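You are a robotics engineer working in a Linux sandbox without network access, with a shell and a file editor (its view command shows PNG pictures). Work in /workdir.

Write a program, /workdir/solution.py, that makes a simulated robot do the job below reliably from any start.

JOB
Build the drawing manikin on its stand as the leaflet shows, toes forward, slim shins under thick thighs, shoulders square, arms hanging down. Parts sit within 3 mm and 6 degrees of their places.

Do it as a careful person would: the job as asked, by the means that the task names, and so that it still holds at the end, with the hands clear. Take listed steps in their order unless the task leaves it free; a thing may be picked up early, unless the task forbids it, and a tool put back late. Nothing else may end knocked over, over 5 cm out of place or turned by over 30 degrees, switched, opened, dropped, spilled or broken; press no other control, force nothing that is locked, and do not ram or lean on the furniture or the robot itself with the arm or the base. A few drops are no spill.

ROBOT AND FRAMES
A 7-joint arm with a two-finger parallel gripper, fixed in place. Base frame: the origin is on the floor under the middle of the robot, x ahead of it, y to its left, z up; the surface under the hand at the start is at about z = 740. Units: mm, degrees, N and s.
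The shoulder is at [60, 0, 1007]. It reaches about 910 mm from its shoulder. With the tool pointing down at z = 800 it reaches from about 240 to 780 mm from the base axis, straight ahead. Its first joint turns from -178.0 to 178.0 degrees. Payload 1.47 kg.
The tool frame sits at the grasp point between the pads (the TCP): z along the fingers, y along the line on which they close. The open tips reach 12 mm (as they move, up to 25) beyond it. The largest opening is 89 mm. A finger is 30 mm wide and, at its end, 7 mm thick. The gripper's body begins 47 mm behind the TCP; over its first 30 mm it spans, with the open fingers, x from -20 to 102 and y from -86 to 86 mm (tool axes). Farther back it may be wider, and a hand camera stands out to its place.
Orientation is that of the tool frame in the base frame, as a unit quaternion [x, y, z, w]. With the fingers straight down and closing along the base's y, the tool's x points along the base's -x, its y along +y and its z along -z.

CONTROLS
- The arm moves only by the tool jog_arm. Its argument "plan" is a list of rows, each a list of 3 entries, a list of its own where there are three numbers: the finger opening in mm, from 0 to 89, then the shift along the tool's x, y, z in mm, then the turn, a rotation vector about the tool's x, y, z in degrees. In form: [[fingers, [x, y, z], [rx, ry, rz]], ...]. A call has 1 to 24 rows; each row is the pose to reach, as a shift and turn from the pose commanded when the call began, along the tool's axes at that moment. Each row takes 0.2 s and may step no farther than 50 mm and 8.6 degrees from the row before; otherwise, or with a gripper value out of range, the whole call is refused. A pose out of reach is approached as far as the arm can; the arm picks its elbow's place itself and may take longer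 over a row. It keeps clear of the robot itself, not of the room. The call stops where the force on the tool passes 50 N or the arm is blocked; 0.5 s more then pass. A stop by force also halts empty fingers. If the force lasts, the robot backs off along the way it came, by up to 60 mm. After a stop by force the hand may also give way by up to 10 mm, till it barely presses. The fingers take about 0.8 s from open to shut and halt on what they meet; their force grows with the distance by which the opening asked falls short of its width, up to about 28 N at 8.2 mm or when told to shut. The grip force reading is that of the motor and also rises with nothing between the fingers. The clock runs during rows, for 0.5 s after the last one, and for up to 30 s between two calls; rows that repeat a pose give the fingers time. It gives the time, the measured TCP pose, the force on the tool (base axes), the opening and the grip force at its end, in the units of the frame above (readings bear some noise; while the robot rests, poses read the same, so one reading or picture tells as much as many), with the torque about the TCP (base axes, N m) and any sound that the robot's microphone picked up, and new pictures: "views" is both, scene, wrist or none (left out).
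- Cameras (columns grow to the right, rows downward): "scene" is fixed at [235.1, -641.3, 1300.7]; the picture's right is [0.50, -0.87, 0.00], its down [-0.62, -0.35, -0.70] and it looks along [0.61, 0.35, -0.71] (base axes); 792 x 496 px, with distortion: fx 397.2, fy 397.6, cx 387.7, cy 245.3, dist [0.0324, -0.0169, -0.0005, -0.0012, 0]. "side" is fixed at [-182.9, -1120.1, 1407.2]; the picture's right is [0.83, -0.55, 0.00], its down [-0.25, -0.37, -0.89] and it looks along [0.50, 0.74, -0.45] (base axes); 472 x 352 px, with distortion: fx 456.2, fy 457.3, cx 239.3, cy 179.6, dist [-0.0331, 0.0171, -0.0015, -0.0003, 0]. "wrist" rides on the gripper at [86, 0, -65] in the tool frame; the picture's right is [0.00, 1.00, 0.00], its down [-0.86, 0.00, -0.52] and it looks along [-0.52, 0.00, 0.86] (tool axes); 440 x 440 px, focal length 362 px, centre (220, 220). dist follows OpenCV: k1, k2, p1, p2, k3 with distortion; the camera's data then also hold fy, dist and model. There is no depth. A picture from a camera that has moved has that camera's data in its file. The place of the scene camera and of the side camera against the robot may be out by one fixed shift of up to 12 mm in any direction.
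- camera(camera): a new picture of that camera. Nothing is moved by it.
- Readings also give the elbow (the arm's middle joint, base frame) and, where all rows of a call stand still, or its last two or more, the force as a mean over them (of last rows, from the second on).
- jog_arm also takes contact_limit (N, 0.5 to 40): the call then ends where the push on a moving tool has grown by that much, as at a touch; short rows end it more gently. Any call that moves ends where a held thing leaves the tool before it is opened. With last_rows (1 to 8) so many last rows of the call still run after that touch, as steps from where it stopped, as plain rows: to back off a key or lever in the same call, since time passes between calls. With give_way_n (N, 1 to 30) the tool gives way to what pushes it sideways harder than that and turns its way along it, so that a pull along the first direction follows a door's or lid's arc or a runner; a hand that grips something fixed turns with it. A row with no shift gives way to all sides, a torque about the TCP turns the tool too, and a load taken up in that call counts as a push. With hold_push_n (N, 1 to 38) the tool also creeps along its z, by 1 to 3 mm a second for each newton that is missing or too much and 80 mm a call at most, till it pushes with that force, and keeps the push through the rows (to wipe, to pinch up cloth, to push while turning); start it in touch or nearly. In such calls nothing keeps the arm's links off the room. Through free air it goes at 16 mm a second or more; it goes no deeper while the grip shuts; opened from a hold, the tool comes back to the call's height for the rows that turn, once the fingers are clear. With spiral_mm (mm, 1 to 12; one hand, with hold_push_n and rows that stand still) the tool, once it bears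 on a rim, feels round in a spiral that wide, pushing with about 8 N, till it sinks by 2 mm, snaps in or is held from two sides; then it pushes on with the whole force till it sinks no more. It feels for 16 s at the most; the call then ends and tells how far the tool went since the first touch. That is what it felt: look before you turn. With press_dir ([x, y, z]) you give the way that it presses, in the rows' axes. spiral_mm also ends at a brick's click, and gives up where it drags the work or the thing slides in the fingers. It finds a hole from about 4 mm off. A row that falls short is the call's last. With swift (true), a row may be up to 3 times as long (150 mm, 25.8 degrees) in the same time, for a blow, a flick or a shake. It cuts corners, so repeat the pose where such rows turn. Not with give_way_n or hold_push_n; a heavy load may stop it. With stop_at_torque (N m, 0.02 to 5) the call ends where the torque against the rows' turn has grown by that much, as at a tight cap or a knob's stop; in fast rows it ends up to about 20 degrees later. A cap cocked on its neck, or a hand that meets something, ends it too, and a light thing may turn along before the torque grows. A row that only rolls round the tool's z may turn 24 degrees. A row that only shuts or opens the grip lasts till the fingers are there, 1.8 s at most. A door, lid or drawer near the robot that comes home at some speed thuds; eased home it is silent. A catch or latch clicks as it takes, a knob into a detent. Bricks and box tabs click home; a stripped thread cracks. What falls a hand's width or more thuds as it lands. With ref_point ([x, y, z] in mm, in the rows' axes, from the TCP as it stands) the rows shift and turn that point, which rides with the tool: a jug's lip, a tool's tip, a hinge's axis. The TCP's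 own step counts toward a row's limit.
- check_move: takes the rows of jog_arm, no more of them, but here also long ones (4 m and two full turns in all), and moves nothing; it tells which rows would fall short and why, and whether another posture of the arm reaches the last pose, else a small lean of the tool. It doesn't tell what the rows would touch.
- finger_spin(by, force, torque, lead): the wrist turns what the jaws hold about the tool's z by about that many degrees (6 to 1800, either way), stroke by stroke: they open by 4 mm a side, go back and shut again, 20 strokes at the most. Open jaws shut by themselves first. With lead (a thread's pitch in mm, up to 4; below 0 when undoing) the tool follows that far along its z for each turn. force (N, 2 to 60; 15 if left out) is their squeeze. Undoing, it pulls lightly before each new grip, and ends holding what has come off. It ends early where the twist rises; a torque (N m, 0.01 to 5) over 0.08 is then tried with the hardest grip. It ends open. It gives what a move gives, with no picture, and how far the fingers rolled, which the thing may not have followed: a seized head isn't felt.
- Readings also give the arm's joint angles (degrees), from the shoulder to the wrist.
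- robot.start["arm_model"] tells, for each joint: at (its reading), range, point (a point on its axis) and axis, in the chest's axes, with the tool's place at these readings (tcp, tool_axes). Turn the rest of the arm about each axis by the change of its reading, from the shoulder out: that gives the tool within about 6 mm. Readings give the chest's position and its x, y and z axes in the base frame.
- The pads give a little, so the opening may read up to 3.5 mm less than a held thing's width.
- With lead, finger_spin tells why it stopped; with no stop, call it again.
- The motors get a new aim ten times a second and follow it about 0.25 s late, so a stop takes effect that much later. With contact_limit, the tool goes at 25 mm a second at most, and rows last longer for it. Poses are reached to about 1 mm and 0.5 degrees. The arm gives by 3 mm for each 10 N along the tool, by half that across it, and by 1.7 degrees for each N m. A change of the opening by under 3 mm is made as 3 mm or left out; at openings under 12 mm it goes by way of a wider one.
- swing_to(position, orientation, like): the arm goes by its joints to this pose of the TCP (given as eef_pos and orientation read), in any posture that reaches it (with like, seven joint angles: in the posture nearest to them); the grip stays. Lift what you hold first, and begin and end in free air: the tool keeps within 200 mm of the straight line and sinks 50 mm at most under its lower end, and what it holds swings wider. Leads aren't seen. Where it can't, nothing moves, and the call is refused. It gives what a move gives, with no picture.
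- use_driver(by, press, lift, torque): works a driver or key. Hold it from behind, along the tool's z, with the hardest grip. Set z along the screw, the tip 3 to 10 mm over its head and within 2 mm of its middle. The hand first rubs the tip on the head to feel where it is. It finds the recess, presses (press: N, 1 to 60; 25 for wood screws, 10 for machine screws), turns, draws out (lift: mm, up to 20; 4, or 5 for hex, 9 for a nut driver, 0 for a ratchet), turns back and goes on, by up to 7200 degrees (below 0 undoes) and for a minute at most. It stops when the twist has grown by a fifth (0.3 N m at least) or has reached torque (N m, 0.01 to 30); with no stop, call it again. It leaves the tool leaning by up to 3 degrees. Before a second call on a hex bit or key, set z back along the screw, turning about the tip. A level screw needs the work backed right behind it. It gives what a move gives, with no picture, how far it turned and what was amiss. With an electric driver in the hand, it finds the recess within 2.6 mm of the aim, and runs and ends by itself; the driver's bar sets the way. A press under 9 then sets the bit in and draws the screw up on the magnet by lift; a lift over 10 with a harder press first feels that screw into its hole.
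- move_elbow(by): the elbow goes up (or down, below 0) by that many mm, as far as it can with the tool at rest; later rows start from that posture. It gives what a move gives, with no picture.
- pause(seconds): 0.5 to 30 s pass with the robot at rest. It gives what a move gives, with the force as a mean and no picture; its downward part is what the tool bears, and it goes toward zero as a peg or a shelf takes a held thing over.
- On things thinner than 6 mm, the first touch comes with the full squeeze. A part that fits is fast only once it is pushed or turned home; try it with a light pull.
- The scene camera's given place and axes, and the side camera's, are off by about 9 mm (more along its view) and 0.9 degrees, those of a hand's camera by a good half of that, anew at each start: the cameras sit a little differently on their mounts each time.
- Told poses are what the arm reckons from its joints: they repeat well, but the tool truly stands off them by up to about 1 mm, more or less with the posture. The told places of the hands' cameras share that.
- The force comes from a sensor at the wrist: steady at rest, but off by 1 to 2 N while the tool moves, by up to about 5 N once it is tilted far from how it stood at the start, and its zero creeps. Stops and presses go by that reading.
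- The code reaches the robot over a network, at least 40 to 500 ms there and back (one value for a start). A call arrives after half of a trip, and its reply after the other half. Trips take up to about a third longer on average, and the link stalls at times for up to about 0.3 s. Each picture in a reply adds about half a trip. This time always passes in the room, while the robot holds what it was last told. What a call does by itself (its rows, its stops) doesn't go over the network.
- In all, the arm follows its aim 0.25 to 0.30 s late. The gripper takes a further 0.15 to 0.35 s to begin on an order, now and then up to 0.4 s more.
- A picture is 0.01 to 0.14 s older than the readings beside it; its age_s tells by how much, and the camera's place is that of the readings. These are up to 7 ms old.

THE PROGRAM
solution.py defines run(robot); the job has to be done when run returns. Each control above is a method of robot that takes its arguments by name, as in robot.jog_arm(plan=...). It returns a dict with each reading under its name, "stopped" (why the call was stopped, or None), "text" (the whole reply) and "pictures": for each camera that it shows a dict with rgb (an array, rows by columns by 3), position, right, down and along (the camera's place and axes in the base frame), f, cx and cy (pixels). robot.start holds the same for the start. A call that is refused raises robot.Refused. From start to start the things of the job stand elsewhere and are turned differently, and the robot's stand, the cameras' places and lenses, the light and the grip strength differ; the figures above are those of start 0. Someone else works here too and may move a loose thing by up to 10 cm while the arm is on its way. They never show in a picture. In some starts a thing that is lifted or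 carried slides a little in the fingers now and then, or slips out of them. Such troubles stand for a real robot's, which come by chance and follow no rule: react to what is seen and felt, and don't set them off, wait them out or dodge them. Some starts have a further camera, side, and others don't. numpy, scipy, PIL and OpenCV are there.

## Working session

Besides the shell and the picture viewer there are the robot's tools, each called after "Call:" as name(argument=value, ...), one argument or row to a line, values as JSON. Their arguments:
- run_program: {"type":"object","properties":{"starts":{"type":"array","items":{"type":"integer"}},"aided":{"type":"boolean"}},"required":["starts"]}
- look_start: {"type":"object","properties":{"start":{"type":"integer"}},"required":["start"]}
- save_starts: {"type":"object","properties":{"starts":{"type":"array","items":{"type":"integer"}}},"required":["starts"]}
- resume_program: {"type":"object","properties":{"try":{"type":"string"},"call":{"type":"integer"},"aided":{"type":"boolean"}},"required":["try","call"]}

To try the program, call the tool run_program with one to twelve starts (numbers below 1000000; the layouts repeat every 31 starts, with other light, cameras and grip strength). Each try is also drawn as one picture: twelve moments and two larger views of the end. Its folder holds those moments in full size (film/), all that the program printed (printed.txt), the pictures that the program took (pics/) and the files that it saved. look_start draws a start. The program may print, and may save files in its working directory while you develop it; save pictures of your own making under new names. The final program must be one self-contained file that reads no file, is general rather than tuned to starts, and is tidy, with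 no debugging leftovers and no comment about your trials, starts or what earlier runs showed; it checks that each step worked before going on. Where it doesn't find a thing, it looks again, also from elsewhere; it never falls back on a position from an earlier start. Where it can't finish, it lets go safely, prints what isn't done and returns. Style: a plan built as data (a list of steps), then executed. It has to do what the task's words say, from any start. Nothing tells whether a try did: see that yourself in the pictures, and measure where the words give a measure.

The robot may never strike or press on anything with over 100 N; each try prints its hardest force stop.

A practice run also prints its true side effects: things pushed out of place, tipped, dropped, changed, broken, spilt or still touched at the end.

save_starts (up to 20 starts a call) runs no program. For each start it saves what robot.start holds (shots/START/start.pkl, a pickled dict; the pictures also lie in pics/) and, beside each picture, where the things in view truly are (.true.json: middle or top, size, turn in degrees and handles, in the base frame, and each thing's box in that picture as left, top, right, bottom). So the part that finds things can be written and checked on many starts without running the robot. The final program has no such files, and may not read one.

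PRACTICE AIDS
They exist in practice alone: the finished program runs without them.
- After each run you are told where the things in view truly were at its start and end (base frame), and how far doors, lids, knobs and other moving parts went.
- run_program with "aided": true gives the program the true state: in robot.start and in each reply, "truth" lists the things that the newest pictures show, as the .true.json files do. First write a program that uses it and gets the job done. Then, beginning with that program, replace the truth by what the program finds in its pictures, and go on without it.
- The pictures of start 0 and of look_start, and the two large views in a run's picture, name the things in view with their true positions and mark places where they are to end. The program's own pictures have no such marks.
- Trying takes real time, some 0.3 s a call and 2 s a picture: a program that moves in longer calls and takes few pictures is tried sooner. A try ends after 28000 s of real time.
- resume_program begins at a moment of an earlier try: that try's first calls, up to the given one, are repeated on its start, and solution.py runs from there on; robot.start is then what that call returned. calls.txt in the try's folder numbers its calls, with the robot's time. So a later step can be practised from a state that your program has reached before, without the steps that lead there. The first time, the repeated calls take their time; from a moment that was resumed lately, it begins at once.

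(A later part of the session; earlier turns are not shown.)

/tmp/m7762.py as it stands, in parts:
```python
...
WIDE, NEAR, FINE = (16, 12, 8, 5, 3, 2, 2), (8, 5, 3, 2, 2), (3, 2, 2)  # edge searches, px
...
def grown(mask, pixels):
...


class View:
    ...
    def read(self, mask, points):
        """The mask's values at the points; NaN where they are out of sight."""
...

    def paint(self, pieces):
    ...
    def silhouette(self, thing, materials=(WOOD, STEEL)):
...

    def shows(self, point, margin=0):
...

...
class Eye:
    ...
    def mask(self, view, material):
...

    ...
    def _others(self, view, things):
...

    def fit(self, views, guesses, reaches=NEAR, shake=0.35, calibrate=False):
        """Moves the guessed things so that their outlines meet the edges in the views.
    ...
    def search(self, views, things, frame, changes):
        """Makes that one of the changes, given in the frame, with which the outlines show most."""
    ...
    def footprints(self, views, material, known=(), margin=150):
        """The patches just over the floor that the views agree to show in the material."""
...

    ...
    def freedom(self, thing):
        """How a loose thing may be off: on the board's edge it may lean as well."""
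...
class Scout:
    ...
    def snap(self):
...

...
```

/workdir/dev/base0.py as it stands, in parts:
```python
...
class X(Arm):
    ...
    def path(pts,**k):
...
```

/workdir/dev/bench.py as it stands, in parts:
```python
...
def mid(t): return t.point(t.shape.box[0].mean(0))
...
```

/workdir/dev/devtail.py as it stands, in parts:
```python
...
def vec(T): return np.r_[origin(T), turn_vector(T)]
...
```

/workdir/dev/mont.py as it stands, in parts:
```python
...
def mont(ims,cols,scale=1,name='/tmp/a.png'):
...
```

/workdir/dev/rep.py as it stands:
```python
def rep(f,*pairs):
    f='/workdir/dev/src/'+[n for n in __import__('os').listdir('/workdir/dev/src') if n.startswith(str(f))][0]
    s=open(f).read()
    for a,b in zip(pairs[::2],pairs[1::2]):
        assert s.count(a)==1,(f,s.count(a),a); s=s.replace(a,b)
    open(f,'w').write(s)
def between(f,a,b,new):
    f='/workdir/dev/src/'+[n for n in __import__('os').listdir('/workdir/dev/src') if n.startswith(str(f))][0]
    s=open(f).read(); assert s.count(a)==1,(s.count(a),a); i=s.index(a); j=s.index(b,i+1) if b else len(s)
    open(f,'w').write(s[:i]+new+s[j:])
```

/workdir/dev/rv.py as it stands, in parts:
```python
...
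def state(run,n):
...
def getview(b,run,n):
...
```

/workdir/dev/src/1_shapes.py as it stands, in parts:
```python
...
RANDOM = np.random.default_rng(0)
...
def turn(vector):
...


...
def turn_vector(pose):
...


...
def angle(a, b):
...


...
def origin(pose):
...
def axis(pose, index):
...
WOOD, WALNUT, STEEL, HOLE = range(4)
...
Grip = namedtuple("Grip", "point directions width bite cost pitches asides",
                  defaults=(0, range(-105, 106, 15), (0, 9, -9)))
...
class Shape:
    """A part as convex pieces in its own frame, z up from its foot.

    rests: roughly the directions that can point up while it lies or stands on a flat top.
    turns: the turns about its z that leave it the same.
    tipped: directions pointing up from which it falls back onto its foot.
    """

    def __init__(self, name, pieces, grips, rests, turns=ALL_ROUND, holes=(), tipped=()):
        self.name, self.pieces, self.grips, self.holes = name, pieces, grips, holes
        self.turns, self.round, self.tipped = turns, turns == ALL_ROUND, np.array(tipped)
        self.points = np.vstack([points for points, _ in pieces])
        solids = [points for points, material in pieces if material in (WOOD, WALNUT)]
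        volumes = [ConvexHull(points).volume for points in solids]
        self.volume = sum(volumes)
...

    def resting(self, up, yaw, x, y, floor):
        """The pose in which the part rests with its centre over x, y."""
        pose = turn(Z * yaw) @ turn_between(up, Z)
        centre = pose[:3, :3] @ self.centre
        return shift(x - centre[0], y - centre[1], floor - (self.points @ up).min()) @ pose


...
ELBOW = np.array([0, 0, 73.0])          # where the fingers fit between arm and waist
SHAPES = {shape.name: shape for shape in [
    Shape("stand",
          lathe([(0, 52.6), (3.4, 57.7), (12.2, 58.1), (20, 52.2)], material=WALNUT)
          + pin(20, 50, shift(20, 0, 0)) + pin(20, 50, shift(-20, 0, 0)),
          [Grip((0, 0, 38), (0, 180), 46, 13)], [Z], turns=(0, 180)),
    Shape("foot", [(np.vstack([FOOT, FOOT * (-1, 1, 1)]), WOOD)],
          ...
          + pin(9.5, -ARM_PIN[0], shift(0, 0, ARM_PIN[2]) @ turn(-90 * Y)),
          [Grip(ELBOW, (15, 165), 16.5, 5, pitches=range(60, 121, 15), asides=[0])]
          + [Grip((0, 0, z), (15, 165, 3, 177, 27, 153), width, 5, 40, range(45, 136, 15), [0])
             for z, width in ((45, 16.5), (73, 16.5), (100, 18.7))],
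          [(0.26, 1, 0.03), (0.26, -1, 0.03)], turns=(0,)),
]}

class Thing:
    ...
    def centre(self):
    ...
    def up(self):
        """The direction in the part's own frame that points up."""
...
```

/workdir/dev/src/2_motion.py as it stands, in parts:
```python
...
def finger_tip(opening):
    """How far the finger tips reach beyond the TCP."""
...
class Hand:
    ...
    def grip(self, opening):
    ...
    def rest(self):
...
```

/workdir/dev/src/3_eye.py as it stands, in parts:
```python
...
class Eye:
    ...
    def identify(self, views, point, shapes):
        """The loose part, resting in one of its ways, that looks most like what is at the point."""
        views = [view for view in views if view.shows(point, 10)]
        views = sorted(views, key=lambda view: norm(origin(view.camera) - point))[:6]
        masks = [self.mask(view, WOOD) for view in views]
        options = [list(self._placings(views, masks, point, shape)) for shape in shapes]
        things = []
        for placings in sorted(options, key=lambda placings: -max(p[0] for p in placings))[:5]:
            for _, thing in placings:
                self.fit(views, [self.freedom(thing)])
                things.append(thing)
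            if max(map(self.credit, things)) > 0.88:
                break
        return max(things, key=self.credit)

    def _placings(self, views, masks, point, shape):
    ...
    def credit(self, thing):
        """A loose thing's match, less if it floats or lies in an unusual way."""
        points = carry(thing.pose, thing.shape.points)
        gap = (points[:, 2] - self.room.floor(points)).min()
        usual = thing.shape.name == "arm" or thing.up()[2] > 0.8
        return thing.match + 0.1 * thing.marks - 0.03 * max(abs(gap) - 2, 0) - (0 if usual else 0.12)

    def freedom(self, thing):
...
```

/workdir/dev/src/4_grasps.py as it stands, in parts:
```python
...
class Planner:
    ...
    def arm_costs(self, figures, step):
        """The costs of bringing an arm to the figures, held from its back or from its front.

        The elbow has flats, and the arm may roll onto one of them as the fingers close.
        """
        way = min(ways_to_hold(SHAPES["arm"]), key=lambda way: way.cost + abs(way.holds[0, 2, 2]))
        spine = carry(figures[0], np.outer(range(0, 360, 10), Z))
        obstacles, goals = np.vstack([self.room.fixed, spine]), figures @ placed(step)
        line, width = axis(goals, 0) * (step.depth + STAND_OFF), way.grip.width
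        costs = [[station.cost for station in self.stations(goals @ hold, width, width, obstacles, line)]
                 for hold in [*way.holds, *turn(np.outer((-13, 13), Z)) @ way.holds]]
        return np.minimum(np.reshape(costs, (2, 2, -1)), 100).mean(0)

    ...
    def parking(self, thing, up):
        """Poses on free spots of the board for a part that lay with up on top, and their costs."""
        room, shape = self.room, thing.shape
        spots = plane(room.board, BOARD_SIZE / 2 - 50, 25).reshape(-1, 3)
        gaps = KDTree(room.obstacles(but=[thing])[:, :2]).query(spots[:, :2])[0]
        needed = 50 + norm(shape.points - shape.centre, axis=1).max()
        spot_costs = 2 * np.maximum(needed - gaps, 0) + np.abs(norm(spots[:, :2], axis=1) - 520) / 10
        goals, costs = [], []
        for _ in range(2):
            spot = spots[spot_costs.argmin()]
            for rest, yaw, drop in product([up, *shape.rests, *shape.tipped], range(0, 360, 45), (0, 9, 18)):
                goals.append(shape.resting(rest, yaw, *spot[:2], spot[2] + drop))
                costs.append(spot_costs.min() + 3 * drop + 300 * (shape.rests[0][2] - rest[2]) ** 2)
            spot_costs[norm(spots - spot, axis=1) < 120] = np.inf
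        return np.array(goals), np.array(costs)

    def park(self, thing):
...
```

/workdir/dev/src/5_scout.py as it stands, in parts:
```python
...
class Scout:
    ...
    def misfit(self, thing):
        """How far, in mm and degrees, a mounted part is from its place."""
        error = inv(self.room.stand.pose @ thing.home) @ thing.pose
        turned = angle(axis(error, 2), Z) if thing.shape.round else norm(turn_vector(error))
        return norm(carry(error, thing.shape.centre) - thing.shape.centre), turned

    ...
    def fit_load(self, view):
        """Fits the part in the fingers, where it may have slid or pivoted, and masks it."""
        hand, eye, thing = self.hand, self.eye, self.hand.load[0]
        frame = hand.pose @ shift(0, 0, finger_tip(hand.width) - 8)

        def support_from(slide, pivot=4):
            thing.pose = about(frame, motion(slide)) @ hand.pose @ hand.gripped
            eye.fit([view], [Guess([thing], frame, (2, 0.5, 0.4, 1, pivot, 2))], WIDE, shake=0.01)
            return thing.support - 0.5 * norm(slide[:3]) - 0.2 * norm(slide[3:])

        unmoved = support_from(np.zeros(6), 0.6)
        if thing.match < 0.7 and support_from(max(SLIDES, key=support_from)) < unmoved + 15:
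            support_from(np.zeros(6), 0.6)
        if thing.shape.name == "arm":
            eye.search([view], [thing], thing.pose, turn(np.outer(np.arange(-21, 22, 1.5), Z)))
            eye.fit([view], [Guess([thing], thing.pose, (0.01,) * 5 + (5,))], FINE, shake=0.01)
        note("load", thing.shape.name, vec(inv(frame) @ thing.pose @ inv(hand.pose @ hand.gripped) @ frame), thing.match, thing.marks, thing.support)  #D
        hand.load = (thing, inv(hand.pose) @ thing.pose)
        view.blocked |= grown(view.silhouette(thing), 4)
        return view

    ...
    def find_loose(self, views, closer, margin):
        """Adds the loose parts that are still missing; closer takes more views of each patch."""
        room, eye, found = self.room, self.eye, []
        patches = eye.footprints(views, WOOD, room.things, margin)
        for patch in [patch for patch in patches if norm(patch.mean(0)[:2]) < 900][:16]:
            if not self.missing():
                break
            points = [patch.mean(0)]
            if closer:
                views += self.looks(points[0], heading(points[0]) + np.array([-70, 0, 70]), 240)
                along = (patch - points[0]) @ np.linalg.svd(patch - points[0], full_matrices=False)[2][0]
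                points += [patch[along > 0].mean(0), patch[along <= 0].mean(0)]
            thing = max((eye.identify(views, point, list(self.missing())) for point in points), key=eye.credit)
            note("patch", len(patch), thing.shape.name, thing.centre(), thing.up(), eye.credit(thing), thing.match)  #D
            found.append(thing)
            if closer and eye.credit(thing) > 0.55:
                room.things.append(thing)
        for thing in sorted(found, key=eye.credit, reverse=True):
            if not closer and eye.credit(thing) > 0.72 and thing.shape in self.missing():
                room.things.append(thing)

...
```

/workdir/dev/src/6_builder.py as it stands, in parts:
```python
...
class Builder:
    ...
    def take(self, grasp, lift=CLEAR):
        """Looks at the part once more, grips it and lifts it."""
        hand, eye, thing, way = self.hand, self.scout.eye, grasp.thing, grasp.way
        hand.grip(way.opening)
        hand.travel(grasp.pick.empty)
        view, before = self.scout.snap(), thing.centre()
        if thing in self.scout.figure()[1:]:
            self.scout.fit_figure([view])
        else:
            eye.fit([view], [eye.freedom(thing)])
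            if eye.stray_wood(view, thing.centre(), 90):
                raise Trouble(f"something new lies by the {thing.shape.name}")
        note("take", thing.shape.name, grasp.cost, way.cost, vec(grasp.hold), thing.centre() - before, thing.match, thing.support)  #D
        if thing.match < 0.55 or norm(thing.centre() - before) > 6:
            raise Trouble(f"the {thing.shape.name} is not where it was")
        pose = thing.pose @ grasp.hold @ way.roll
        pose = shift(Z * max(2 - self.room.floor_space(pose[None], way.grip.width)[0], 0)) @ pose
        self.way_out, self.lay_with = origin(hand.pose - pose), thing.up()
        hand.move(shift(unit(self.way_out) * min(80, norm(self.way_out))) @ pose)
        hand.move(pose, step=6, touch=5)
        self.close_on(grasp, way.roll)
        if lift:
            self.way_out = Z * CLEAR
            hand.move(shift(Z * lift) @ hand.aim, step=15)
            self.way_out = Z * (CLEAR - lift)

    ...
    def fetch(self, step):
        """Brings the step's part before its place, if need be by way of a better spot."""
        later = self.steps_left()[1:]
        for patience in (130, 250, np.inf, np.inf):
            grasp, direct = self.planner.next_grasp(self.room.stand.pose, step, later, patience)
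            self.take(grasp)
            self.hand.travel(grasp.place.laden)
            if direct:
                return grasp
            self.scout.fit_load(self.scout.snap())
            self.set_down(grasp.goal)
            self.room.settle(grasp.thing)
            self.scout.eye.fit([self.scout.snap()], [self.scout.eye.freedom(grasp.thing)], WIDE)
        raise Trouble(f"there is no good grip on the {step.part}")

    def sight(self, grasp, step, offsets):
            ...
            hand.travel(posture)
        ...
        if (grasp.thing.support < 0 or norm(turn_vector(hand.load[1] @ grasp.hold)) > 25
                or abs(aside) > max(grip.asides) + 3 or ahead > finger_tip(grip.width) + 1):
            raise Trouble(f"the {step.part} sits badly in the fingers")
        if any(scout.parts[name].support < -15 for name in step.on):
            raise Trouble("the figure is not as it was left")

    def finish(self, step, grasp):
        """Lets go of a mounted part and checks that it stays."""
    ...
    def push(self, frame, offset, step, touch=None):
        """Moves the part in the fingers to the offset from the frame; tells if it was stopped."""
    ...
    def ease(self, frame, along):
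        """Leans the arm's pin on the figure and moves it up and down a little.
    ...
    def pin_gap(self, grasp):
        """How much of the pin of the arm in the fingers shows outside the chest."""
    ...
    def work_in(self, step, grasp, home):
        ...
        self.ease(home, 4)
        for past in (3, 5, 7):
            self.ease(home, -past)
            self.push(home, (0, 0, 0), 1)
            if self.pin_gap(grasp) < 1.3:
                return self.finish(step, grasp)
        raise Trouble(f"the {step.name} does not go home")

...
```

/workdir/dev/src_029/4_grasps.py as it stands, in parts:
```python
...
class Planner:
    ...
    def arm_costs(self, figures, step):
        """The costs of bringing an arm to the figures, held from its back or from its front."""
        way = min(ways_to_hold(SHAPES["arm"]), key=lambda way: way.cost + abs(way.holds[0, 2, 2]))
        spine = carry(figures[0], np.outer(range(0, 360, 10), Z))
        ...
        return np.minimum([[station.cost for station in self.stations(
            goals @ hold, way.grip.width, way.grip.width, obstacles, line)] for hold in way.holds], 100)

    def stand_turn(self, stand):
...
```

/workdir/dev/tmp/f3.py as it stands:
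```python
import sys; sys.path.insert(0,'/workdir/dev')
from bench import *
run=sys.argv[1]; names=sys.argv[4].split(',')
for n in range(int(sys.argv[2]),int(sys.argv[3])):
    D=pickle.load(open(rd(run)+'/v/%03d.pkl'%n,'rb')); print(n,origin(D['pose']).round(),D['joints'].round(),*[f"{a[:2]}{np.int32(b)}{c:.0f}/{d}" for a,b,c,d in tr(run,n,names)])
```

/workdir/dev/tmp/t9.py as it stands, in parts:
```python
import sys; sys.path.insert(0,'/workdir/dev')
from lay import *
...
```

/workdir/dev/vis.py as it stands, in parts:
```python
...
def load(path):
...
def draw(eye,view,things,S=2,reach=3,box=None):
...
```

```bash
cd /workdir/dev; export OMP_NUM_THREADS=1 OPENBLAS_NUM_THREADS=1; cat > tmp/e1.py <<'EOF'
import sys; sys.path.insert(0,'/workdir/dev')
from rep import *
rep(4,'''        return np.array(goals), np.array(costs)
''','''        return np.array(goals), costs + RANDOM.uniform(0, 15, len(costs))
''','''        """Poses on free spots of the board for a part that lay with up on top, and their costs."""
''','''        """Poses on free spots of the board for a part that lay with up on top, and their costs.

        Chance decides between equals, so that a part laid down twice does not lie the same.
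        """
''')
EOF
python tmp/e1.py; (for p in shin hips "waist ball" ; do python tmp/t9.py 3 10 "$p"; done > /tmp/ta.txt 2>&1 & for p in head chest thigh arm; do python tmp/t9.py 4 8 $p; done > /tmp/tb.txt 2>&1; wait); cat /tmp/ta.txt /tmp/tb.txt | sed 's/  */ /g'
```

```text
25 shin rest1 r=598 uv=[-178. 89.] gap=11 D[sh 135 16/90] 6
20 shin rest1 r=776 uv=[277. 86.] gap=20 D[sh 144 16/90] 8
20 shin rest1 r=811 uv=[290. 118.] gap=48 P[sh 323 19/19 up[-0. -1. 0.1]] D[sh 84 26/60] 8
 5 shin rest1 r=632 uv=[262. 33.] gap=36 D[sh 89 11/75] 2
16 shin rest1 r=828 uv=[406. 95.] gap=6 P[ar 36 2/2 up[ 0.3 -1. 0. ]] D[sh 82 41/45] 5
 7 shin rest1 r=425 uv=[ 294. -237.] gap=153 D[sh 118 11/75] 3
28 shin rest1 r=327 uv=[ 182. -225.] gap=107 D[sh 83 26/60] 1
22 shin rest1 r=520 uv=[92. 5.] gap=54 D[sh 80 41/45] 2
 1 shin rest1 r=521 uv=[ 63. -120.] gap=36 D[sh 86 41/45] 3
 0 shin rest1 r=511 uv=[-253. 59.] gap=29 D[sh 84 11/75] 1
25 hips rest1 r=618 uv=[-327. 52.] gap=24 D[hi 112 35/60] 2
 2 hips rest1 r=509 uv=[-333. -38.] gap=23 D[hi 115 35/60] 3
 2 hips rest1 r=447 uv=[-238. -67.] gap=7 D[hi 106 35/60] 1
30 hips rest1 r=673 uv=[-173. 128.] gap=33 D[hi 125 20/75] 3
18 hips rest1 r=582 uv=[-217. 93.] gap=5 D[hi 106 35/60] 1
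 5 hips rest1 r=738 uv=[-327. 118.] gap=43 P[ar 75 2/2 up[0.3 1. 0. ]] FAIL the hips is out of the hand's reach 32
 1 hips rest1 r=879 uv=[-504. 240.] gap=90 FAIL the hips is out of the hand's reach 1
15 hips rest1 r=413 uv=[-283. -254.] gap=169 D[hi 106 35/60] 1
22 hips rest1 r=516 uv=[-136. 17.] gap=52 D[hi 106 35/60] 1
23 hips rest1 r=628 uv=[-186. 62.] gap=3 D[hi 106 35/60] 1
25 waist ball rest1 r=439 uv=[ 51. -60.] gap=114 D[wa 90 59/30] 7
 2 waist ball rest1 r=736 uv=[-27. 238.] gap=12 FAIL the waist ball is out of the hand's reach 2
20 waist ball rest1 r=642 uv=[-109. -7.] gap=63 D[wa 90 14/75] 3
18 waist ball rest1 r=431 uv=[-287. -79.] gap=64 D[wa 84 44/45] 6
29 waist ball rest1 r=361 uv=[-194. -199.] gap=124 D[wa 112 1/90] 6
 9 waist ball rest1 r=438 uv=[-180. -2.] gap=46 D[wa 85 59/30] 5
20 waist ball rest1 r=655 uv=[-163. -6.] gap=52 D[wa 89 14/75] 4
 6 waist ball rest1 r=650 uv=[-215. 83.] gap=8 D[wa 85 59/30] 5
18 waist ball rest1 r=466 uv=[-336. -60.] gap=38 D[wa 79 59/30] 4
26 waist ball rest1 r=562 uv=[105. 112.] gap=64 D[wa 82 59/30] 5
22 head rest1 r=613 uv=[399. -83.] gap=3 D[he 80 21/60] 1
29 head rest1 r=651 uv=[248. 18.] gap=36 D[he 54 31/45] 1
17 head rest1 r=592 uv=[322. 11.] gap=30 D[he 53 31/45] 1
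28 head rest1 r=697 uv=[355. 104.] gap=21 D[he 66 1/75] 2
 2 head rest1 r=534 uv=[49. 17.] gap=124 D[he 53 31/45] 2
 8 head rest1 r=494 uv=[ 93. -21.] gap=95 D[he 56 31/45] 2
30 head rest1 r=510 uv=[125. -51.] gap=58 D[he 53 31/45] 1
 5 head rest1 r=577 uv=[109. 24.] gap=71 D[he 53 31/45] 1
22 chest rest1 r=607 uv=[272. 17.] gap=18 D[ch 100 21/60] 1
29 chest rest1 r=572 uv=[ 302. -120.] gap=24 D[ch 93 36/45] 1
12 chest rest1 r=425 uv=[ 121. -123.] gap=75 D[ch 93 36/45] 1
29 chest rest1 r=528 uv=[ 207. -101.] gap=9 D[ch 93 36/45] 1
 3 chest rest1 r=343 uv=[ -4. -110.] gap=124 D[ch 95 21/60] 2
14 chest rest1 r=430 uv=[ 223. -201.] gap=104 D[ch 93 36/45] 2
 1 chest rest1 r=558 uv=[ 117. -109.] gap=65 D[ch 102 21/60] 1
11 chest rest1 r=649 uv=[251. 73.] gap=12 D[ch 114 7/75] 1
22 thigh rest1 r=506 uv=[247. -87.] gap=15 D[th 92 10/75] 2
 8 thigh rest1 r=748 uv=[-273. 226.] gap=17 FAIL the thigh is out of the hand's reach 2
29 thigh rest1 r=578 uv=[250. -70.] gap=18 D[th 91 40/45] 5
 2 thigh rest1 r=423 uv=[ 53. -102.] gap=10 D[th 92 10/75] 2
27 thigh rest1 r=448 uv=[-140. 16.] gap=54 D[th 67 25/60] 2
15 thigh rest1 r=695 uv=[172. 81.] gap=23 D[th 101 10/75] 5
14 thigh rest1 r=385 uv=[-223. -127.] gap=39 D[th 74 25/60] 2
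 1 thigh rest1 r=421 uv=[-328. -183.] gap=79 D[th 67 25/60] 2
22 arm rest1 r=678 uv=[316. 73.] gap=3 P[ar 59 2/2 up[ 0.3 -1. 0. ]] FAIL the arm is out of the hand's reach 3
 8 arm rest1 r=727 uv=[-553. 43.] gap=27 P[ar 66 2/2 up[ 0.3 -1. 0. ]] D[ar 41 2/90] 5
18 arm rest1 r=475 uv=[-325. -45.] gap=87 D[ar 41 2/90] 1
30 arm rest1 r=683 uv=[363. 17.] gap=35 P[ar 29 2/2 up[ 0.3 -1. 0. ]] FAIL the arm is out of the hand's reach 4
26 arm rest1 r=585 uv=[-316. 58.] gap=47 D[ar 41 2/90] 3
 2 arm rest1 r=690 uv=[372. 3.] gap=40 D[ar 83 10/90] 10
22 arm rest1 r=608 uv=[-386. 17.] gap=124 D[ar 42 2/90] 1
30 arm rest1 r=743 uv=[-524. 35.] gap=53 D[ar 83 10/90] 4
```

```bash
cd /workdir/runs; grep -B2 "something new" 031_*/notes.txt | cut -c1-170; echo; sed -n '/STEP right arm/,$p' 031_start30/notes.txt | grep -v "filled\|patch\|final\| ease" | cut -c1-190 | head -60
```

```text
031_start1/notes.txt-1188  79 STEP stand
031_start1/notes.txt-1188  79 STEP chest
031_start1/notes.txt:1221  80 TROUBLE something new lies by the chest
--
031_start1/notes.txt-2237 198 STEP stand
031_start1/notes.txt-2238 198 turn 5
031_start1/notes.txt:2250 199 TROUBLE something new lies by the stand
--
031_start3/notes.txt- 859  53 after right thigh [ 0.31  0.26  0.04  0.08  0.04 -0.1 ] (0.40 0.09) 1.00 70.00
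031_start3/notes.txt- 859  53 STEP hips
031_start3/notes.txt: 867  54 TROUBLE something new lies by the hips

1634  86 STEP right arm
1649  87 take arm 40.74 0 [  5.18  19.31  73.    58.11 -75.73  58.11] [ 0.   -0.03  0.17] 1.00 180.00
1658  87 width 16.30 [ 0.7  -0.03  0.45]
1682  88 load arm [-0.21 -0.49  0.66 -8.67 -0.43  0.16] 1.00 0.07 177.00
1691  89 load arm [-0.23 -0.46  0.59 -8.16 -0.37  0.19] 1.00 0.29 193.00
1700  90 load arm [-0.23 -0.38  0.43 -7.07 -0.21  0.24] 1.00 0.68 209.00
1701  90 sight 3 ((chest [-0.24 -1.73 -0.16  0.21 -0.01 -1.32] 1.00 223.00))
1701  90 mouth 0 [17.93  1.18 -0.01]
1710  90 before [ 5.81  0.18 -0.26]
1758  91 gap 13.00
1868  92 gap 1.40
1927  93 gap 1.80
1988  94 gap 2.20
1988  94 TROUBLE the right arm does not go home
1988  94 STEP free hand
2002  95 load arm [-0.27 -0.45  0.46 -7.95 -0.27  0.22] 1.00 0.82 219.00
2040  95 STEP overview
2144 109 stock [ 4.05 -1.04 -9.48 -0.22 -0.32  0.01] [417.16 332.99 749.  ] [378.37 401.45 749.     0.    -0.    29.92] () (stand left foot right foot left shin right shin left thigh right t
2144 109 STEP stand
2144 109 STEP right arm
2173 110 take arm 45.46 7.50 [  5.56  20.76  73.    58.11 -75.73  58.11] [ 1.07 -0.21  1.77] 0.99 164.00
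2182 110 width 15.60 [-0.24  0.27  0.61]
2204 111 load arm [  0.55  -1.91   1.21 -19.62  -0.74   0.02] 0.96 -0.66 103.00
2210 112 load arm [  0.56  -2.04   1.27 -20.94  -0.73   0.02] 0.94 -0.70 95.00
2216 113 load arm [  0.52  -1.91   1.17 -20.2   -0.56   0.09] 0.93 -0.66 96.00
2219 113 sight 3 ((chest [-0.74 -1.89 -0.33  0.38 -0.07 -2.12] 0.99 233.00))
2219 113 mouth 0 [18.48  1.03 -0.22]
2224 113 before [ 4.39 -0.33 -0.12]
2244 114 gap 12.60
2317 115 gap 0.60
2338 116 bends (166.00 165.00 167.00 160.00 172.00 158.00 169.00 157.00 164.00)
2338 116 after right arm [ 1.68  2.07  0.35  0.06 -0.94  0.04] (2.06 0.94) 0.00 -143.00
2338 116 TROUBLE the right arm did not stay in its place
2338 116 STEP free hand
2343 116 STEP overview
2459 130 bends (569.00 572.00 577.00 568.00 591.00 575.00 579.00 590.00 579.00)
2463 130 stock [ 4.05 -1.04 -9.48 -0.22 -0.32  0.01] [417.16 332.99 749.  ] [378.29 401.47 749.     0.    -0.    29.89] () (stand left foot right foot left shin right shin left thigh right t
2463 130 STEP stand
2463 130 STEP right arm
2507 131 take arm 44.69 16.25 [  6.02 -22.45  73.   -58.11 -75.73 -58.11] [0.09 0.04 0.21] 1.00 179.00
2515 131 width 16.70 [ 0.25 -0.43 -0.38]
2543 132 load arm [-0.79 -0.13  0.16 -0.86  0.09 -0.29] 1.00 0.38 168.00
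2549 133 load arm [-0.77 -0.08  0.2  -0.6   0.07 -0.25] 1.00 0.71 201.00
2555 134 load arm [-0.49  0.02 -0.05  0.36  0.25 -0.31] 0.95 0.30 177.00
2556 134 sight 3 ((chest [-0.31 -0.31 -1.07 -0.34  0.26 -0.61] 0.93 132.00))
2556 134 mouth 0 [17.79 -0.3  -0.78]
2561 134 before [4.91 0.03 0.37]
2598 135 gap 10.60
2689 136 gap -0.20
2707 137 after right arm [-0.28 -0.28 -0.26  0.87  0.28 -1.23] (1.48 1.53) 1.00 126.00
2707 137 STEP last look
```

```bash
cd /workdir/dev; export OMP_NUM_THREADS=1 OPENBLAS_NUM_THREADS=1; python tmp/f3.py 031_30 90 96 arm,chest,stand | cut -c1-170; python tmp/f3.py 031_30 111 117 arm,chest | cut -c1-170; sed -n '/STEP right arm/,$p' ../runs/031_start30/notes.txt | grep ease | sed -n '1,20p' | cut -c1-80 | paste - - - -;  python rv.py 031_30 90 92 94 110 111 113 115 116
```

```text
90 [297. 331. 980.] [  18.   -3.   -0.  153.   92.   89. -150.] st[379 400 774]30/0 ch[ 379  400 1025]-150/0 ar[299 354 975]-159/1 ar[406 416 975]31/1
91 [341. 354. 981.] [  18.    9.    0.  137.   87.   92. -147.] st[379 400 774]30/0 ch[ 379  400 1025]-149/1 ar[340 377 976]-152/0 ar[406 416 974]31/1
92 [350. 361. 981.] [  18.   11.    0.  135.   87.   92. -146.] st[379 400 774]30/0 ch[ 379  400 1025]-152/0 ar[350 384 975]-153/0 ar[407 416 975]29/1
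93 [350. 361. 980.] [  18.   11.    1.  135.   87.   92. -146.] st[379 400 774]30/0 ch[ 379  400 1025]-152/0 ar[349 384 975]-153/0 ar[407 416 975]29/1
94 [350. 360. 980.] [  18.   11.    1.  135.   87.   92. -146.] st[379 400 774]30/0 ch[ 379  400 1025]-152/0 ar[349 384 975]-153/0 ar[407 415 975]29/1
95 [299. 331. 980.] [  17.    3.   -0.  146.   85.   94. -149.] st[379 400 774]30/0 ch[ 379  400 1025]-151/0 ar[299 355 975]-153/0 ar[407 416 975]30/1
111 [300. 321. 996.] [  21.  -19.    0.  165.  108.   78. -148.] ch[ 379  400 1025]-151/0 ar[305 340 991]128/1 ar[407 416 975]30/1
112 [300. 322. 996.] [  19.  -12.   -2.  159.   98.   84. -147.] ch[ 379  400 1025]-151/0 ar[303 341 991]136/1 ar[407 416 975]30/1
113 [297. 331. 980.] [  19.   -3.   -2.  153.   92.   88. -150.] ch[ 379  400 1025]-151/0 ar[298 351 976]144/2 ar[407 416 975]30/1
114 [346. 355. 979.] [  19.   19.   -1.  124.   77.  101. -145.] ch[ 379  400 1025]-151/0 ar[340 373 974]164/1 ar[407 416 975]30/1
115 [356. 362. 979.] [  19.   20.   -0.  122.   77.  100. -144.] ch[ 378  403 1025]-152/1 ar[349 380 974]164/1 ar[406 418 975]30/2
116 [388. 317. 994.] [  14.   22.   -3.  118.   73.  106. -142.] ch[ 379  400 1025]-151/0 ar[311 303 755]40/88 ar[407 416 975]29/2
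1723  90 ease 1.60 False [-5.41  0.6   1.34]	1733  90 ease -1.20 False [-5.88 -0.01 -1.11]	1743  90 ease 1 False [-6.09 -0.16  0.24]	1749  90 ease 0 False [-6.04 -0.08  0.24]
1780  91 ease 1.60 False [4.5  0.66 1.23]	1790  91 ease -1.20 False [ 4.26  0.48 -0.74]	1800  91 ease 1 False [4.58 0.29 0.74]	1806  91 ease 0 False [ 4.24  0.26 -0.54]
1825  91 ease 1.60 False [-2.84  0.2   0.83]	1838  91 ease -1.20 False [-3.35 -0.02 -0.91]	1850  91 ease 1 False [-2.25  0.02  0.55]	1857  91 ease 0 False [-2.8   0.09 -0.14]
1885  92 ease 1.60 False [-4.74  0.32  1.15]	1896  92 ease -1.20 False [-5.22 -0.17 -0.69]	1906  92 ease 1 False [-4.74  0.32  0.55]	1914  92 ease 0 False [-5.09  0.15 -0.24]
1945  93 ease 1.60 False [-6.41  0.03  1.35]	1956  93 ease -1.20 False [-6.99 -0.09 -0.71]	1967  93 ease 1 False [-6.51 -0.06  0.34]	1974  93 ease 0 False [-6.51 -0.06  0.44]
```

View /tmp/a.png

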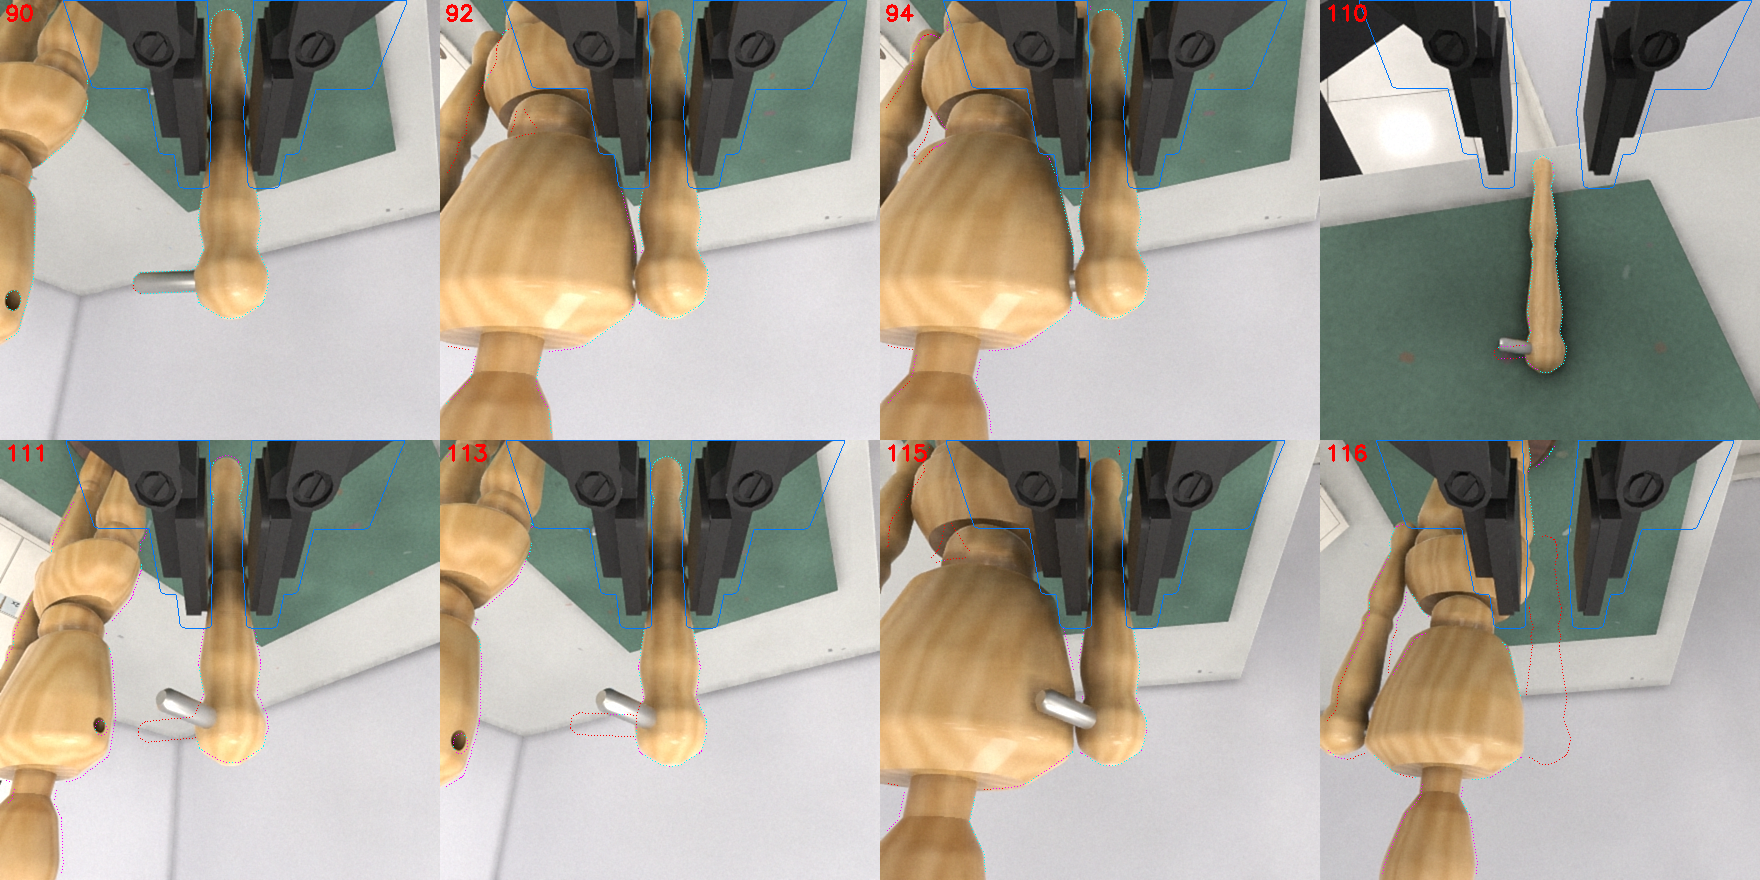

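```bash
cd /workdir/dev; export OMP_NUM_THREADS=1 OPENBLAS_NUM_THREADS=1; python tmp/f3.py 031_30 96 111 arm | cut -c1-170 | sed -n '1p;8p;15p'; for d in ../runs/030* ../runs/031*; do echo $(basename $d) $(grep -h " gap \| after .* arm\| final .* arm" $d/notes.txt | sed 's/.* gap //; s/.*after.*(\(.*\)).*/A(\1)/; s/.*final.*(\(.*\)).*/F(\1)/'); done; cat > tmp/f7.py <<'EOF'
import sys; sys.path.insert(0,'/workdir/dev')
from bench import *
b,v=state('031_30',96); t=[t for t in b.room.things if t.shape.name=='arm' and t.home is None]
for u in t: print(mid(u),u.up(),axis(u.pose,2))
b,v=state('031_30',110); t=[t for t in b.room.things if t.shape.name=='arm' and t.home is None][0]; print(mid(t),t.up(),axis(t.pose,2))
e=b.scout.eye; e.fit([v],[e.freedom(t)]); print(t.match,t.marks,t.up()); p=t.pose
e.search([v],[t],t.pose,turn(np.outer(np.arange(-180,180,3),Z))); e.fit([v],[e.freedom(t)]); print(t.match,t.marks,t.up(),vec(inv(p)@t.pose))
EOF
python tmp/f7.py; sed -n '/^7[0-9][0-9] /p' ../runs/031_start30/calls.txt | head -0
```

```text
96 [  65.  644. 1019.] [ 88.  37.   4.  56.  -2.  86. -63.] ar[ 97 499 762]118/88 ar[407 416 975]30/1
103 [ 500.  250. 1019.] [ 23.   6.   7. 102.  -1.  73.  77.] ar[ 97 499 762]118/88 ar[407 416 975]30/1
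110 [102. 497. 875.] [ 83.   8.   1. 125.   3.  41.  53.] ar[ 97 499 762]118/88 ar[407 416 975]30/1
030_start0 11.00 -0.60 A(1.23 0.90) 11.40 -0.20 A(0.70 2.26) F(1.00 0.83) F(1.38 3.06)
031_start1
031_start10
031_start13
031_start14 11.80 -0.20 A(0.70 0.79) 11.40 0.20 A(0.67 2.24) F(1.26 0.56) F(0.67 1.67)
031_start2
031_start20 11.80 1.00 A(1.35 2.99) 11.80 0.60 A(7.87 5.64) F(9.74 8.24) F(7.73 4.68) F(1.74 6.50) F(0.65 0.74) F(1.82 1.30) F(0.58 1.20)
031_start21
031_start25
031_start3 13.00 1.40 0.60 A(1.28 1.63) 12.60 0.60 A(1.05 2.37) F(1.85 1.97) F(1.56 4.53)
031_start30 12.20 0.20 A(1.30 0.36) 13.00 1.40 1.80 2.20 12.60 0.60 A(2.06 0.94) 10.60 -0.20 A(1.48 1.53) F(0.64 1.83) F(1.04 0.88)
031_start7 11.00 1.00 A(1.05 1.86) 12.60 0.20 A(0.40 4.34) F(1.04 1.50) F(1.54 5.38)
031_start8 12.60 -0.60 A(1.82 2.03) 11.80 0.20 A(1.00 1.50) F(1.14 1.71) F(1.84 0.59)
[ 99.67 492.95 762.39] [0.29 0.96 0.03] [0.88 0.47 0.03]
[ 96.42 499.42 754.97] [0.36 0.93 0.03] [0.87 0.49 0.03]
0.9941176470588236 -0.125 [0.6  0.8  0.05]
1.0 0.42857142857142855 [-0.5   0.87  0.05] [  0.07   0.16  -0.04   0.33   0.03 -66.39]
```

```bash
cd /workdir/dev; export OMP_NUM_THREADS=1 OPENBLAS_NUM_THREADS=1; cat > tmp/f7.py <<'EOF'
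import sys; sys.path.insert(0,'/workdir/dev')
from bench import *
for run,n0 in [('031_30',96),('031_30',117)]+[(f'031_{s}',1) for s in (1,2,3,7,8,10,13,14,20,21,25,30)]:
    b,v=state(run,n0+14); V=[getview(b,run,k) for k in range(n0,n0+14)]; e=b.scout.eye; out=run
    for t in [t for t in b.room.things if t.shape.name=='arm' and t.home is None]:
        c=t.centre(); W=sorted([v for v in V if v.shows(c,10)],key=lambda v:norm(origin(v.camera)-c))[:6]
        e.fit(W,[e.freedom(t)]); m=t.marks; p=t.pose; t0=time.time()
        e.search(W,[t],t.pose,turn(np.outer(np.arange(-180,180,7.5),Z))); e.fit(W,[e.freedom(t)])
        out+=f' | {len(W)} marks {m:.2f}->{t.marks:.2f} roll {turn_vector(inv(p)@t.pose)[2]:.0f} el {np.degrees(np.arcsin(-t.up()[0])):.0f} {time.time()-t0:.1f}s'
    print(out,flush=True)
EOF
python tmp/f7.py
```

```text
031_30 | 6 marks -0.42->0.82 roll -55 el 30 2.3s
031_30 | 6 marks 0.61->0.66 roll 0 el -15 3.0s
031_1 | 5 marks 0.34->0.67 roll 16 el 2 2.4s | 5 marks 0.17->0.71 roll -20 el 6 2.2s
031_2 | 4 marks 0.19->0.68 roll -15 el 2 1.7s | 6 marks 0.57->0.73 roll 6 el 4 2.7s
031_3 | 6 marks 0.18->0.74 roll -14 el 4 2.6s | 3 marks 0.06->0.63 roll 16 el 1 1.2s
031_7 | 5 marks 0.39->0.57 roll -15 el 2 2.0s | 3 marks 0.06->0.57 roll 15 el 0 1.0s
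031_8 | 6 marks 0.13->0.62 roll -15 el 3 2.4s | 3 marks 0.11->0.72 roll 15 el 2 1.1s
031_10 | 5 marks 0.20->0.50 roll -15 el 1 2.1s | 5 marks 0.03->0.64 roll 16 el 2 2.0s
031_13 | 5 marks 0.34->0.74 roll -14 el 5 2.4s | 3 marks 0.12->0.55 roll 15 el 1 1.2s
031_14 | 3 marks 0.21->0.58 roll 21 el 7 1.3s | 5 marks 0.28->0.61 roll -21 el 6 1.9s
031_20 | 3 marks 0.12->0.53 roll 16 el 0 1.2s | 5 marks 0.06->0.57 roll -16 el 1 2.2s
031_21 | 5 marks 0.32->0.45 roll -8 el -7 2.3s | 3 marks 0.29->0.67 roll 21 el 7 1.3s
031_25 | 3 marks 0.19->0.67 roll 21 el 5 1.3s | 6 marks 0.10->0.52 roll -16 el -0 2.6s
031_30 | 3 marks 0.19->0.74 roll 15 el 3 1.2s | 6 marks 0.32->0.68 roll -9 el -0 2.4s
```

```bash
cd /workdir/dev; export OMP_NUM_THREADS=1 OPENBLAS_NUM_THREADS=1; ls ../runs/031_start7; cat > tmp/fin.py <<'EOF'
import sys,glob,pickle,numpy as np
for d in sorted(sum((glob.glob(f'/workdir/runs/{r}_*') for r in sys.argv[1:]),[])):
    if 'is built' not in open(d+'/printed.txt').read(): continue
    T={}
    for f in sorted(glob.glob(d+'/v/*.pkl'))[-4:]:
        for t in pickle.load(open(f,'rb'))['truth'] or []: T[(t['name'][8:],tuple(t['centre']))]=t
    S=[t for (n,_),t in T.items() if n=='stand']
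    if not S: continue
    s=S[0]; a=np.radians(s['yaw']); R=np.array([[np.cos(a),np.sin(a)],[-np.sin(a),np.cos(a)]])
    print(d[14:],*[f"{n[:2]}{np.int32(np.round(R@(np.array(c[:2])-s['centre'][:2])))}{c[2]:.0f}/{(t['yaw']-s['yaw']+90)%180-90:.0f}/{t['tilt']}" for (n,c),t in T.items() if n in('foot','hips','chest','arm','head')])
EOF
python tmp/fin.py 030 031; grep "final" ../runs/031_start7/notes.txt | tail -4
```

```text
calls.txt
film
film.png
notes.txt
pics
printed.txt
solution.py
start.pkl
v
030_start0 fo[-20  12]777/0/0 fo[20 12]777/1/0 hi[-1 -1]967/0/0 ch[-1 -1]1025/1/0 he[-1 -1]1075/5/0 ar[32  1]975/-1/1 ar[-32   0]975/0/1
031_start14 fo[ 21 -12]777/0/0 fo[-20 -12]777/0/0 hi[0 0]967/0/0 ch[0 0]1025/-1/0 he[0 0]1075/-67/0 ar[-32  -1]975/-2/1 ar[31 -1]975/0/1
031_start20 fo[20 11]777/1/0 fo[-20  12]777/0/0 hi[0 0]967/1/0 ch[ 1 -1]1025/3/0 he[-1 -1]1075/-5/0 ar[32  0]975/3/1 ar[-31  -2]975/5/1
031_start3 fo[20 13]777/0/0 fo[-21  12]777/0/0 hi[-1  0]967/0/0 ch[0 0]1025/1/0 he[0 0]1075/-14/0 ar[31 -1]975/0/1 ar[-33  -1]975/0/2
031_start30 fo[ 20 -11]777/0/0 fo[-20 -12]777/1/0 hi[0 0]967/0/0 ch[0 0]1025/-1/0 he[0 0]1075/-17/0 ar[-32   1]975/0/1 ar[32  0]975/0/2
031_start7 fo[-20 -12]777/0/0 fo[ 20 -12]777/0/0 hi[0 0]967/1/0 ch[0 0]1025/0/0 he[0 0]1075/-70/0 ar[-31   1]975/1/1 ar[32  0]975/1/2
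031_start8 fo[20 12]777/1/0 fo[-19  12]777/-1/0 hi[0 0]967/0/0 ch[0 0]1025/-1/0 he[0 0]1075/7/0 ar[31 -1]975/0/1 ar[-33   1]975/0/1
2107 128 final chest [ 0.04 -0.01 -0.6   0.3   0.08 -1.47] (0.64 1.50) 0.98
2107 128 final head [-0.17 -0.24 -0.72  0.19 -0.11 -1.4 ] (0.83 0.22) 1.00
2107 128 final left arm [-1.06  0.22 -0.65 -0.41  0.93 -1.11] (1.04 1.50) 1.00
2107 128 final right arm [-0.7  -2.55 -0.45 -0.89  0.05 -5.3 ] (1.54 5.38) 0.99
```

```bash
cd /workdir/dev; export OMP_NUM_THREADS=1 OPENBLAS_NUM_THREADS=1; cat > tmp/e1.py <<'EOF'
import sys; sys.path.insert(0,'/workdir/dev')
from rep import *
rep(1,'''          [Grip(ELBOW, (15, 165), 16.5, 5, pitches=range(60, 121, 15), asides=[0])]
          + [Grip((0, 0, z), (15, 165, 3, 177, 27, 153), width, 5, 40, range(45, 136, 15), [0])
''','''          [Grip(ELBOW, (0, 180, 15, 165), 16.5, 5, pitches=range(60, 121, 15), asides=[0])]
          + [Grip((0, 0, z), range(150, 391, 15), width, 5, 40, range(45, 136, 15), [0])
''','''          [(0.26, 1, 0.03), (0.26, -1, 0.03)], turns=(0,)),
''','''          [(0, 1, 0.03), (0, -1, 0.03)], turns=(0,), tipped=[(-0.5, 0.866, 0.03), (-0.5, -0.866, 0.03)]),
''','''    tipped: directions pointing up from which it falls back onto its foot.
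''','''    tipped: more directions that may point up as it is let go, to bring it nearer to the first.
''','''    def resting(self, up''','''    def askew(self, up):
        """From 0 to 2, how far a rest is from the usual one; an arm may lie on either side."""
        return 1 - max(np.dot(self.rests[:2 if self is SHAPES["arm"] else 1], up))

    def resting(self, up''')
rep(3,'''        usual = thing.shape.name == "arm" or thing.up()[2] > 0.8
        return thing.match + 0.1 * thing.marks - 0.03 * max(abs(gap) - 2, 0) - (0 if usual else 0.12)
''','''        unusual = thing.shape.askew(thing.up()) > 0.2
        return thing.match + 0.1 * thing.marks - 0.03 * max(abs(gap) - 2, 0) - 0.12 * unusual
''','''        return max(things, key=self.credit)
''','''        thing = max(things, key=self.credit)
        self.fit_loose(views, thing, FINE)
        return thing

    def fit_loose(self, views, thing, reaches=NEAR):
        """Fits a loose thing. An arm may have rolled by any angle, which only its pin shows."""
        self.fit(views, [self.freedom(thing)], reaches)
        if thing.shape.name == "arm":
            self.search(views, [thing], thing.pose, turn(np.outer(np.arange(0, 360, 7.5), Z)))
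            self.fit(views, [self.freedom(thing)], FINE)
''')
rep(4,'''300 * (shape.rests[0][2] - rest[2]) ** 2)''','''300 * shape.askew(rest) ** 2)''',
'''        """The costs of bringing an arm to the figures, held from its back or from its front.

        The elbow has flats, and the arm may roll onto one of them as the fingers close.
        """
''','''        """The costs of bringing an arm to the figures, held from its back or from its front."""
''','''                 for hold in [*way.holds, *turn(np.outer((-13, 13), Z)) @ way.holds]]
''','''                 for hold in way.holds]
''')
rep(5,'''        turned = angle(axis(error, 2), Z) if thing.shape.round else norm(turn_vector(error))
''','''        slim = thing.shape.round or thing.shape.name == "arm"
        turned = angle(axis(error, 2), Z) if slim else norm(turn_vector(error))
''','np.arange(-21, 22, 1.5)','np.arange(-45, 46, 1.5)',
'''        patches = eye.footprints(views, WOOD, room.things, margin)
        for patch in [patch for patch in patches if norm(patch.mean(0)[:2]) < 900][:16]:
''','''        patches = [patch for patch in eye.footprints(views, WOOD, room.things, margin)
                   if norm(patch.mean(0)[:2]) < 900 and cdist(patch[:, :2], room.leaflet[:, :2]).min(1).mean() > 10]
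        for patch in patches[:16]:
''')
rep(6,'''        view, before = self.scout.snap(), thing.centre()
''','''        view, before, up = self.scout.snap(), thing.centre(), thing.up()
''','''            eye.fit([view], [eye.freedom(thing)])
            if eye''','''            eye.fit_loose([view], thing)
            if eye''','''        if thing.match < 0.55 or norm(thing.centre() - before) > 6:
''','''        if thing.match < 0.55 or norm(thing.centre() - before) > 6 or angle(thing.up(), up) > 18:
''','''            self.scout.eye.fit([self.scout.snap()], [self.scout.eye.freedom(grasp.thing)], WIDE)
''','''            self.scout.eye.fit_loose([self.scout.snap()], grasp.thing, WIDE)
''','''                or abs(aside) > max(grip.asides) + 3 or ahead > finger_tip(grip.width) + 1):
''','''                or abs(aside) > max(grip.asides) + 3 or ahead > finger_tip(grip.width) + 1
                or step.action == "hang" and grasp.thing.marks < -0.2):
''','''        for past in (3, 5, 7):
            self.ease(home, -past)
            self.push(home, (0, 0, 0), 1)
            if self.pin_gap(grasp) < 1.3:
                return self.finish(step, grasp)
''','''        along = -0.3
        for past, allowed in ((3, 1.3), (5, 1.3), (7, 2.3)):
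            self.ease(home, -past)
            self.push(home, (along, 0, 0), 1)
            gap = self.pin_gap(grasp)
            if gap < allowed:
                return self.finish(step, grasp)
            along = max(along - gap, -2.5)
''')
EOF
python tmp/e1.py; cat > tmp/f8.py <<'EOF'
import sys; sys.path.insert(0,'/workdir/dev')
from bench import *
ims=[]
for run,n in (('031_1',80),('031_1',199),('031_3',54)):
    b,v=state(run,n); e=b.scout.eye; ims.append(np.ascontiguousarray(draw(e,v,b.room.things,S=1)))
    known = grown(e._others(v, []) + v.paint([b.room.leaflet]) + v.silhouette(b.room.stand, [WALNUT]), 9)
    stray = ~grown(~e.mask(v, WOOD) | known, 2); ims[-1][stray[::-1,::-1]]=(255,0,0)
mont(ims,3)
EOF
python tmp/f8.py
```

```text
(no output)
```

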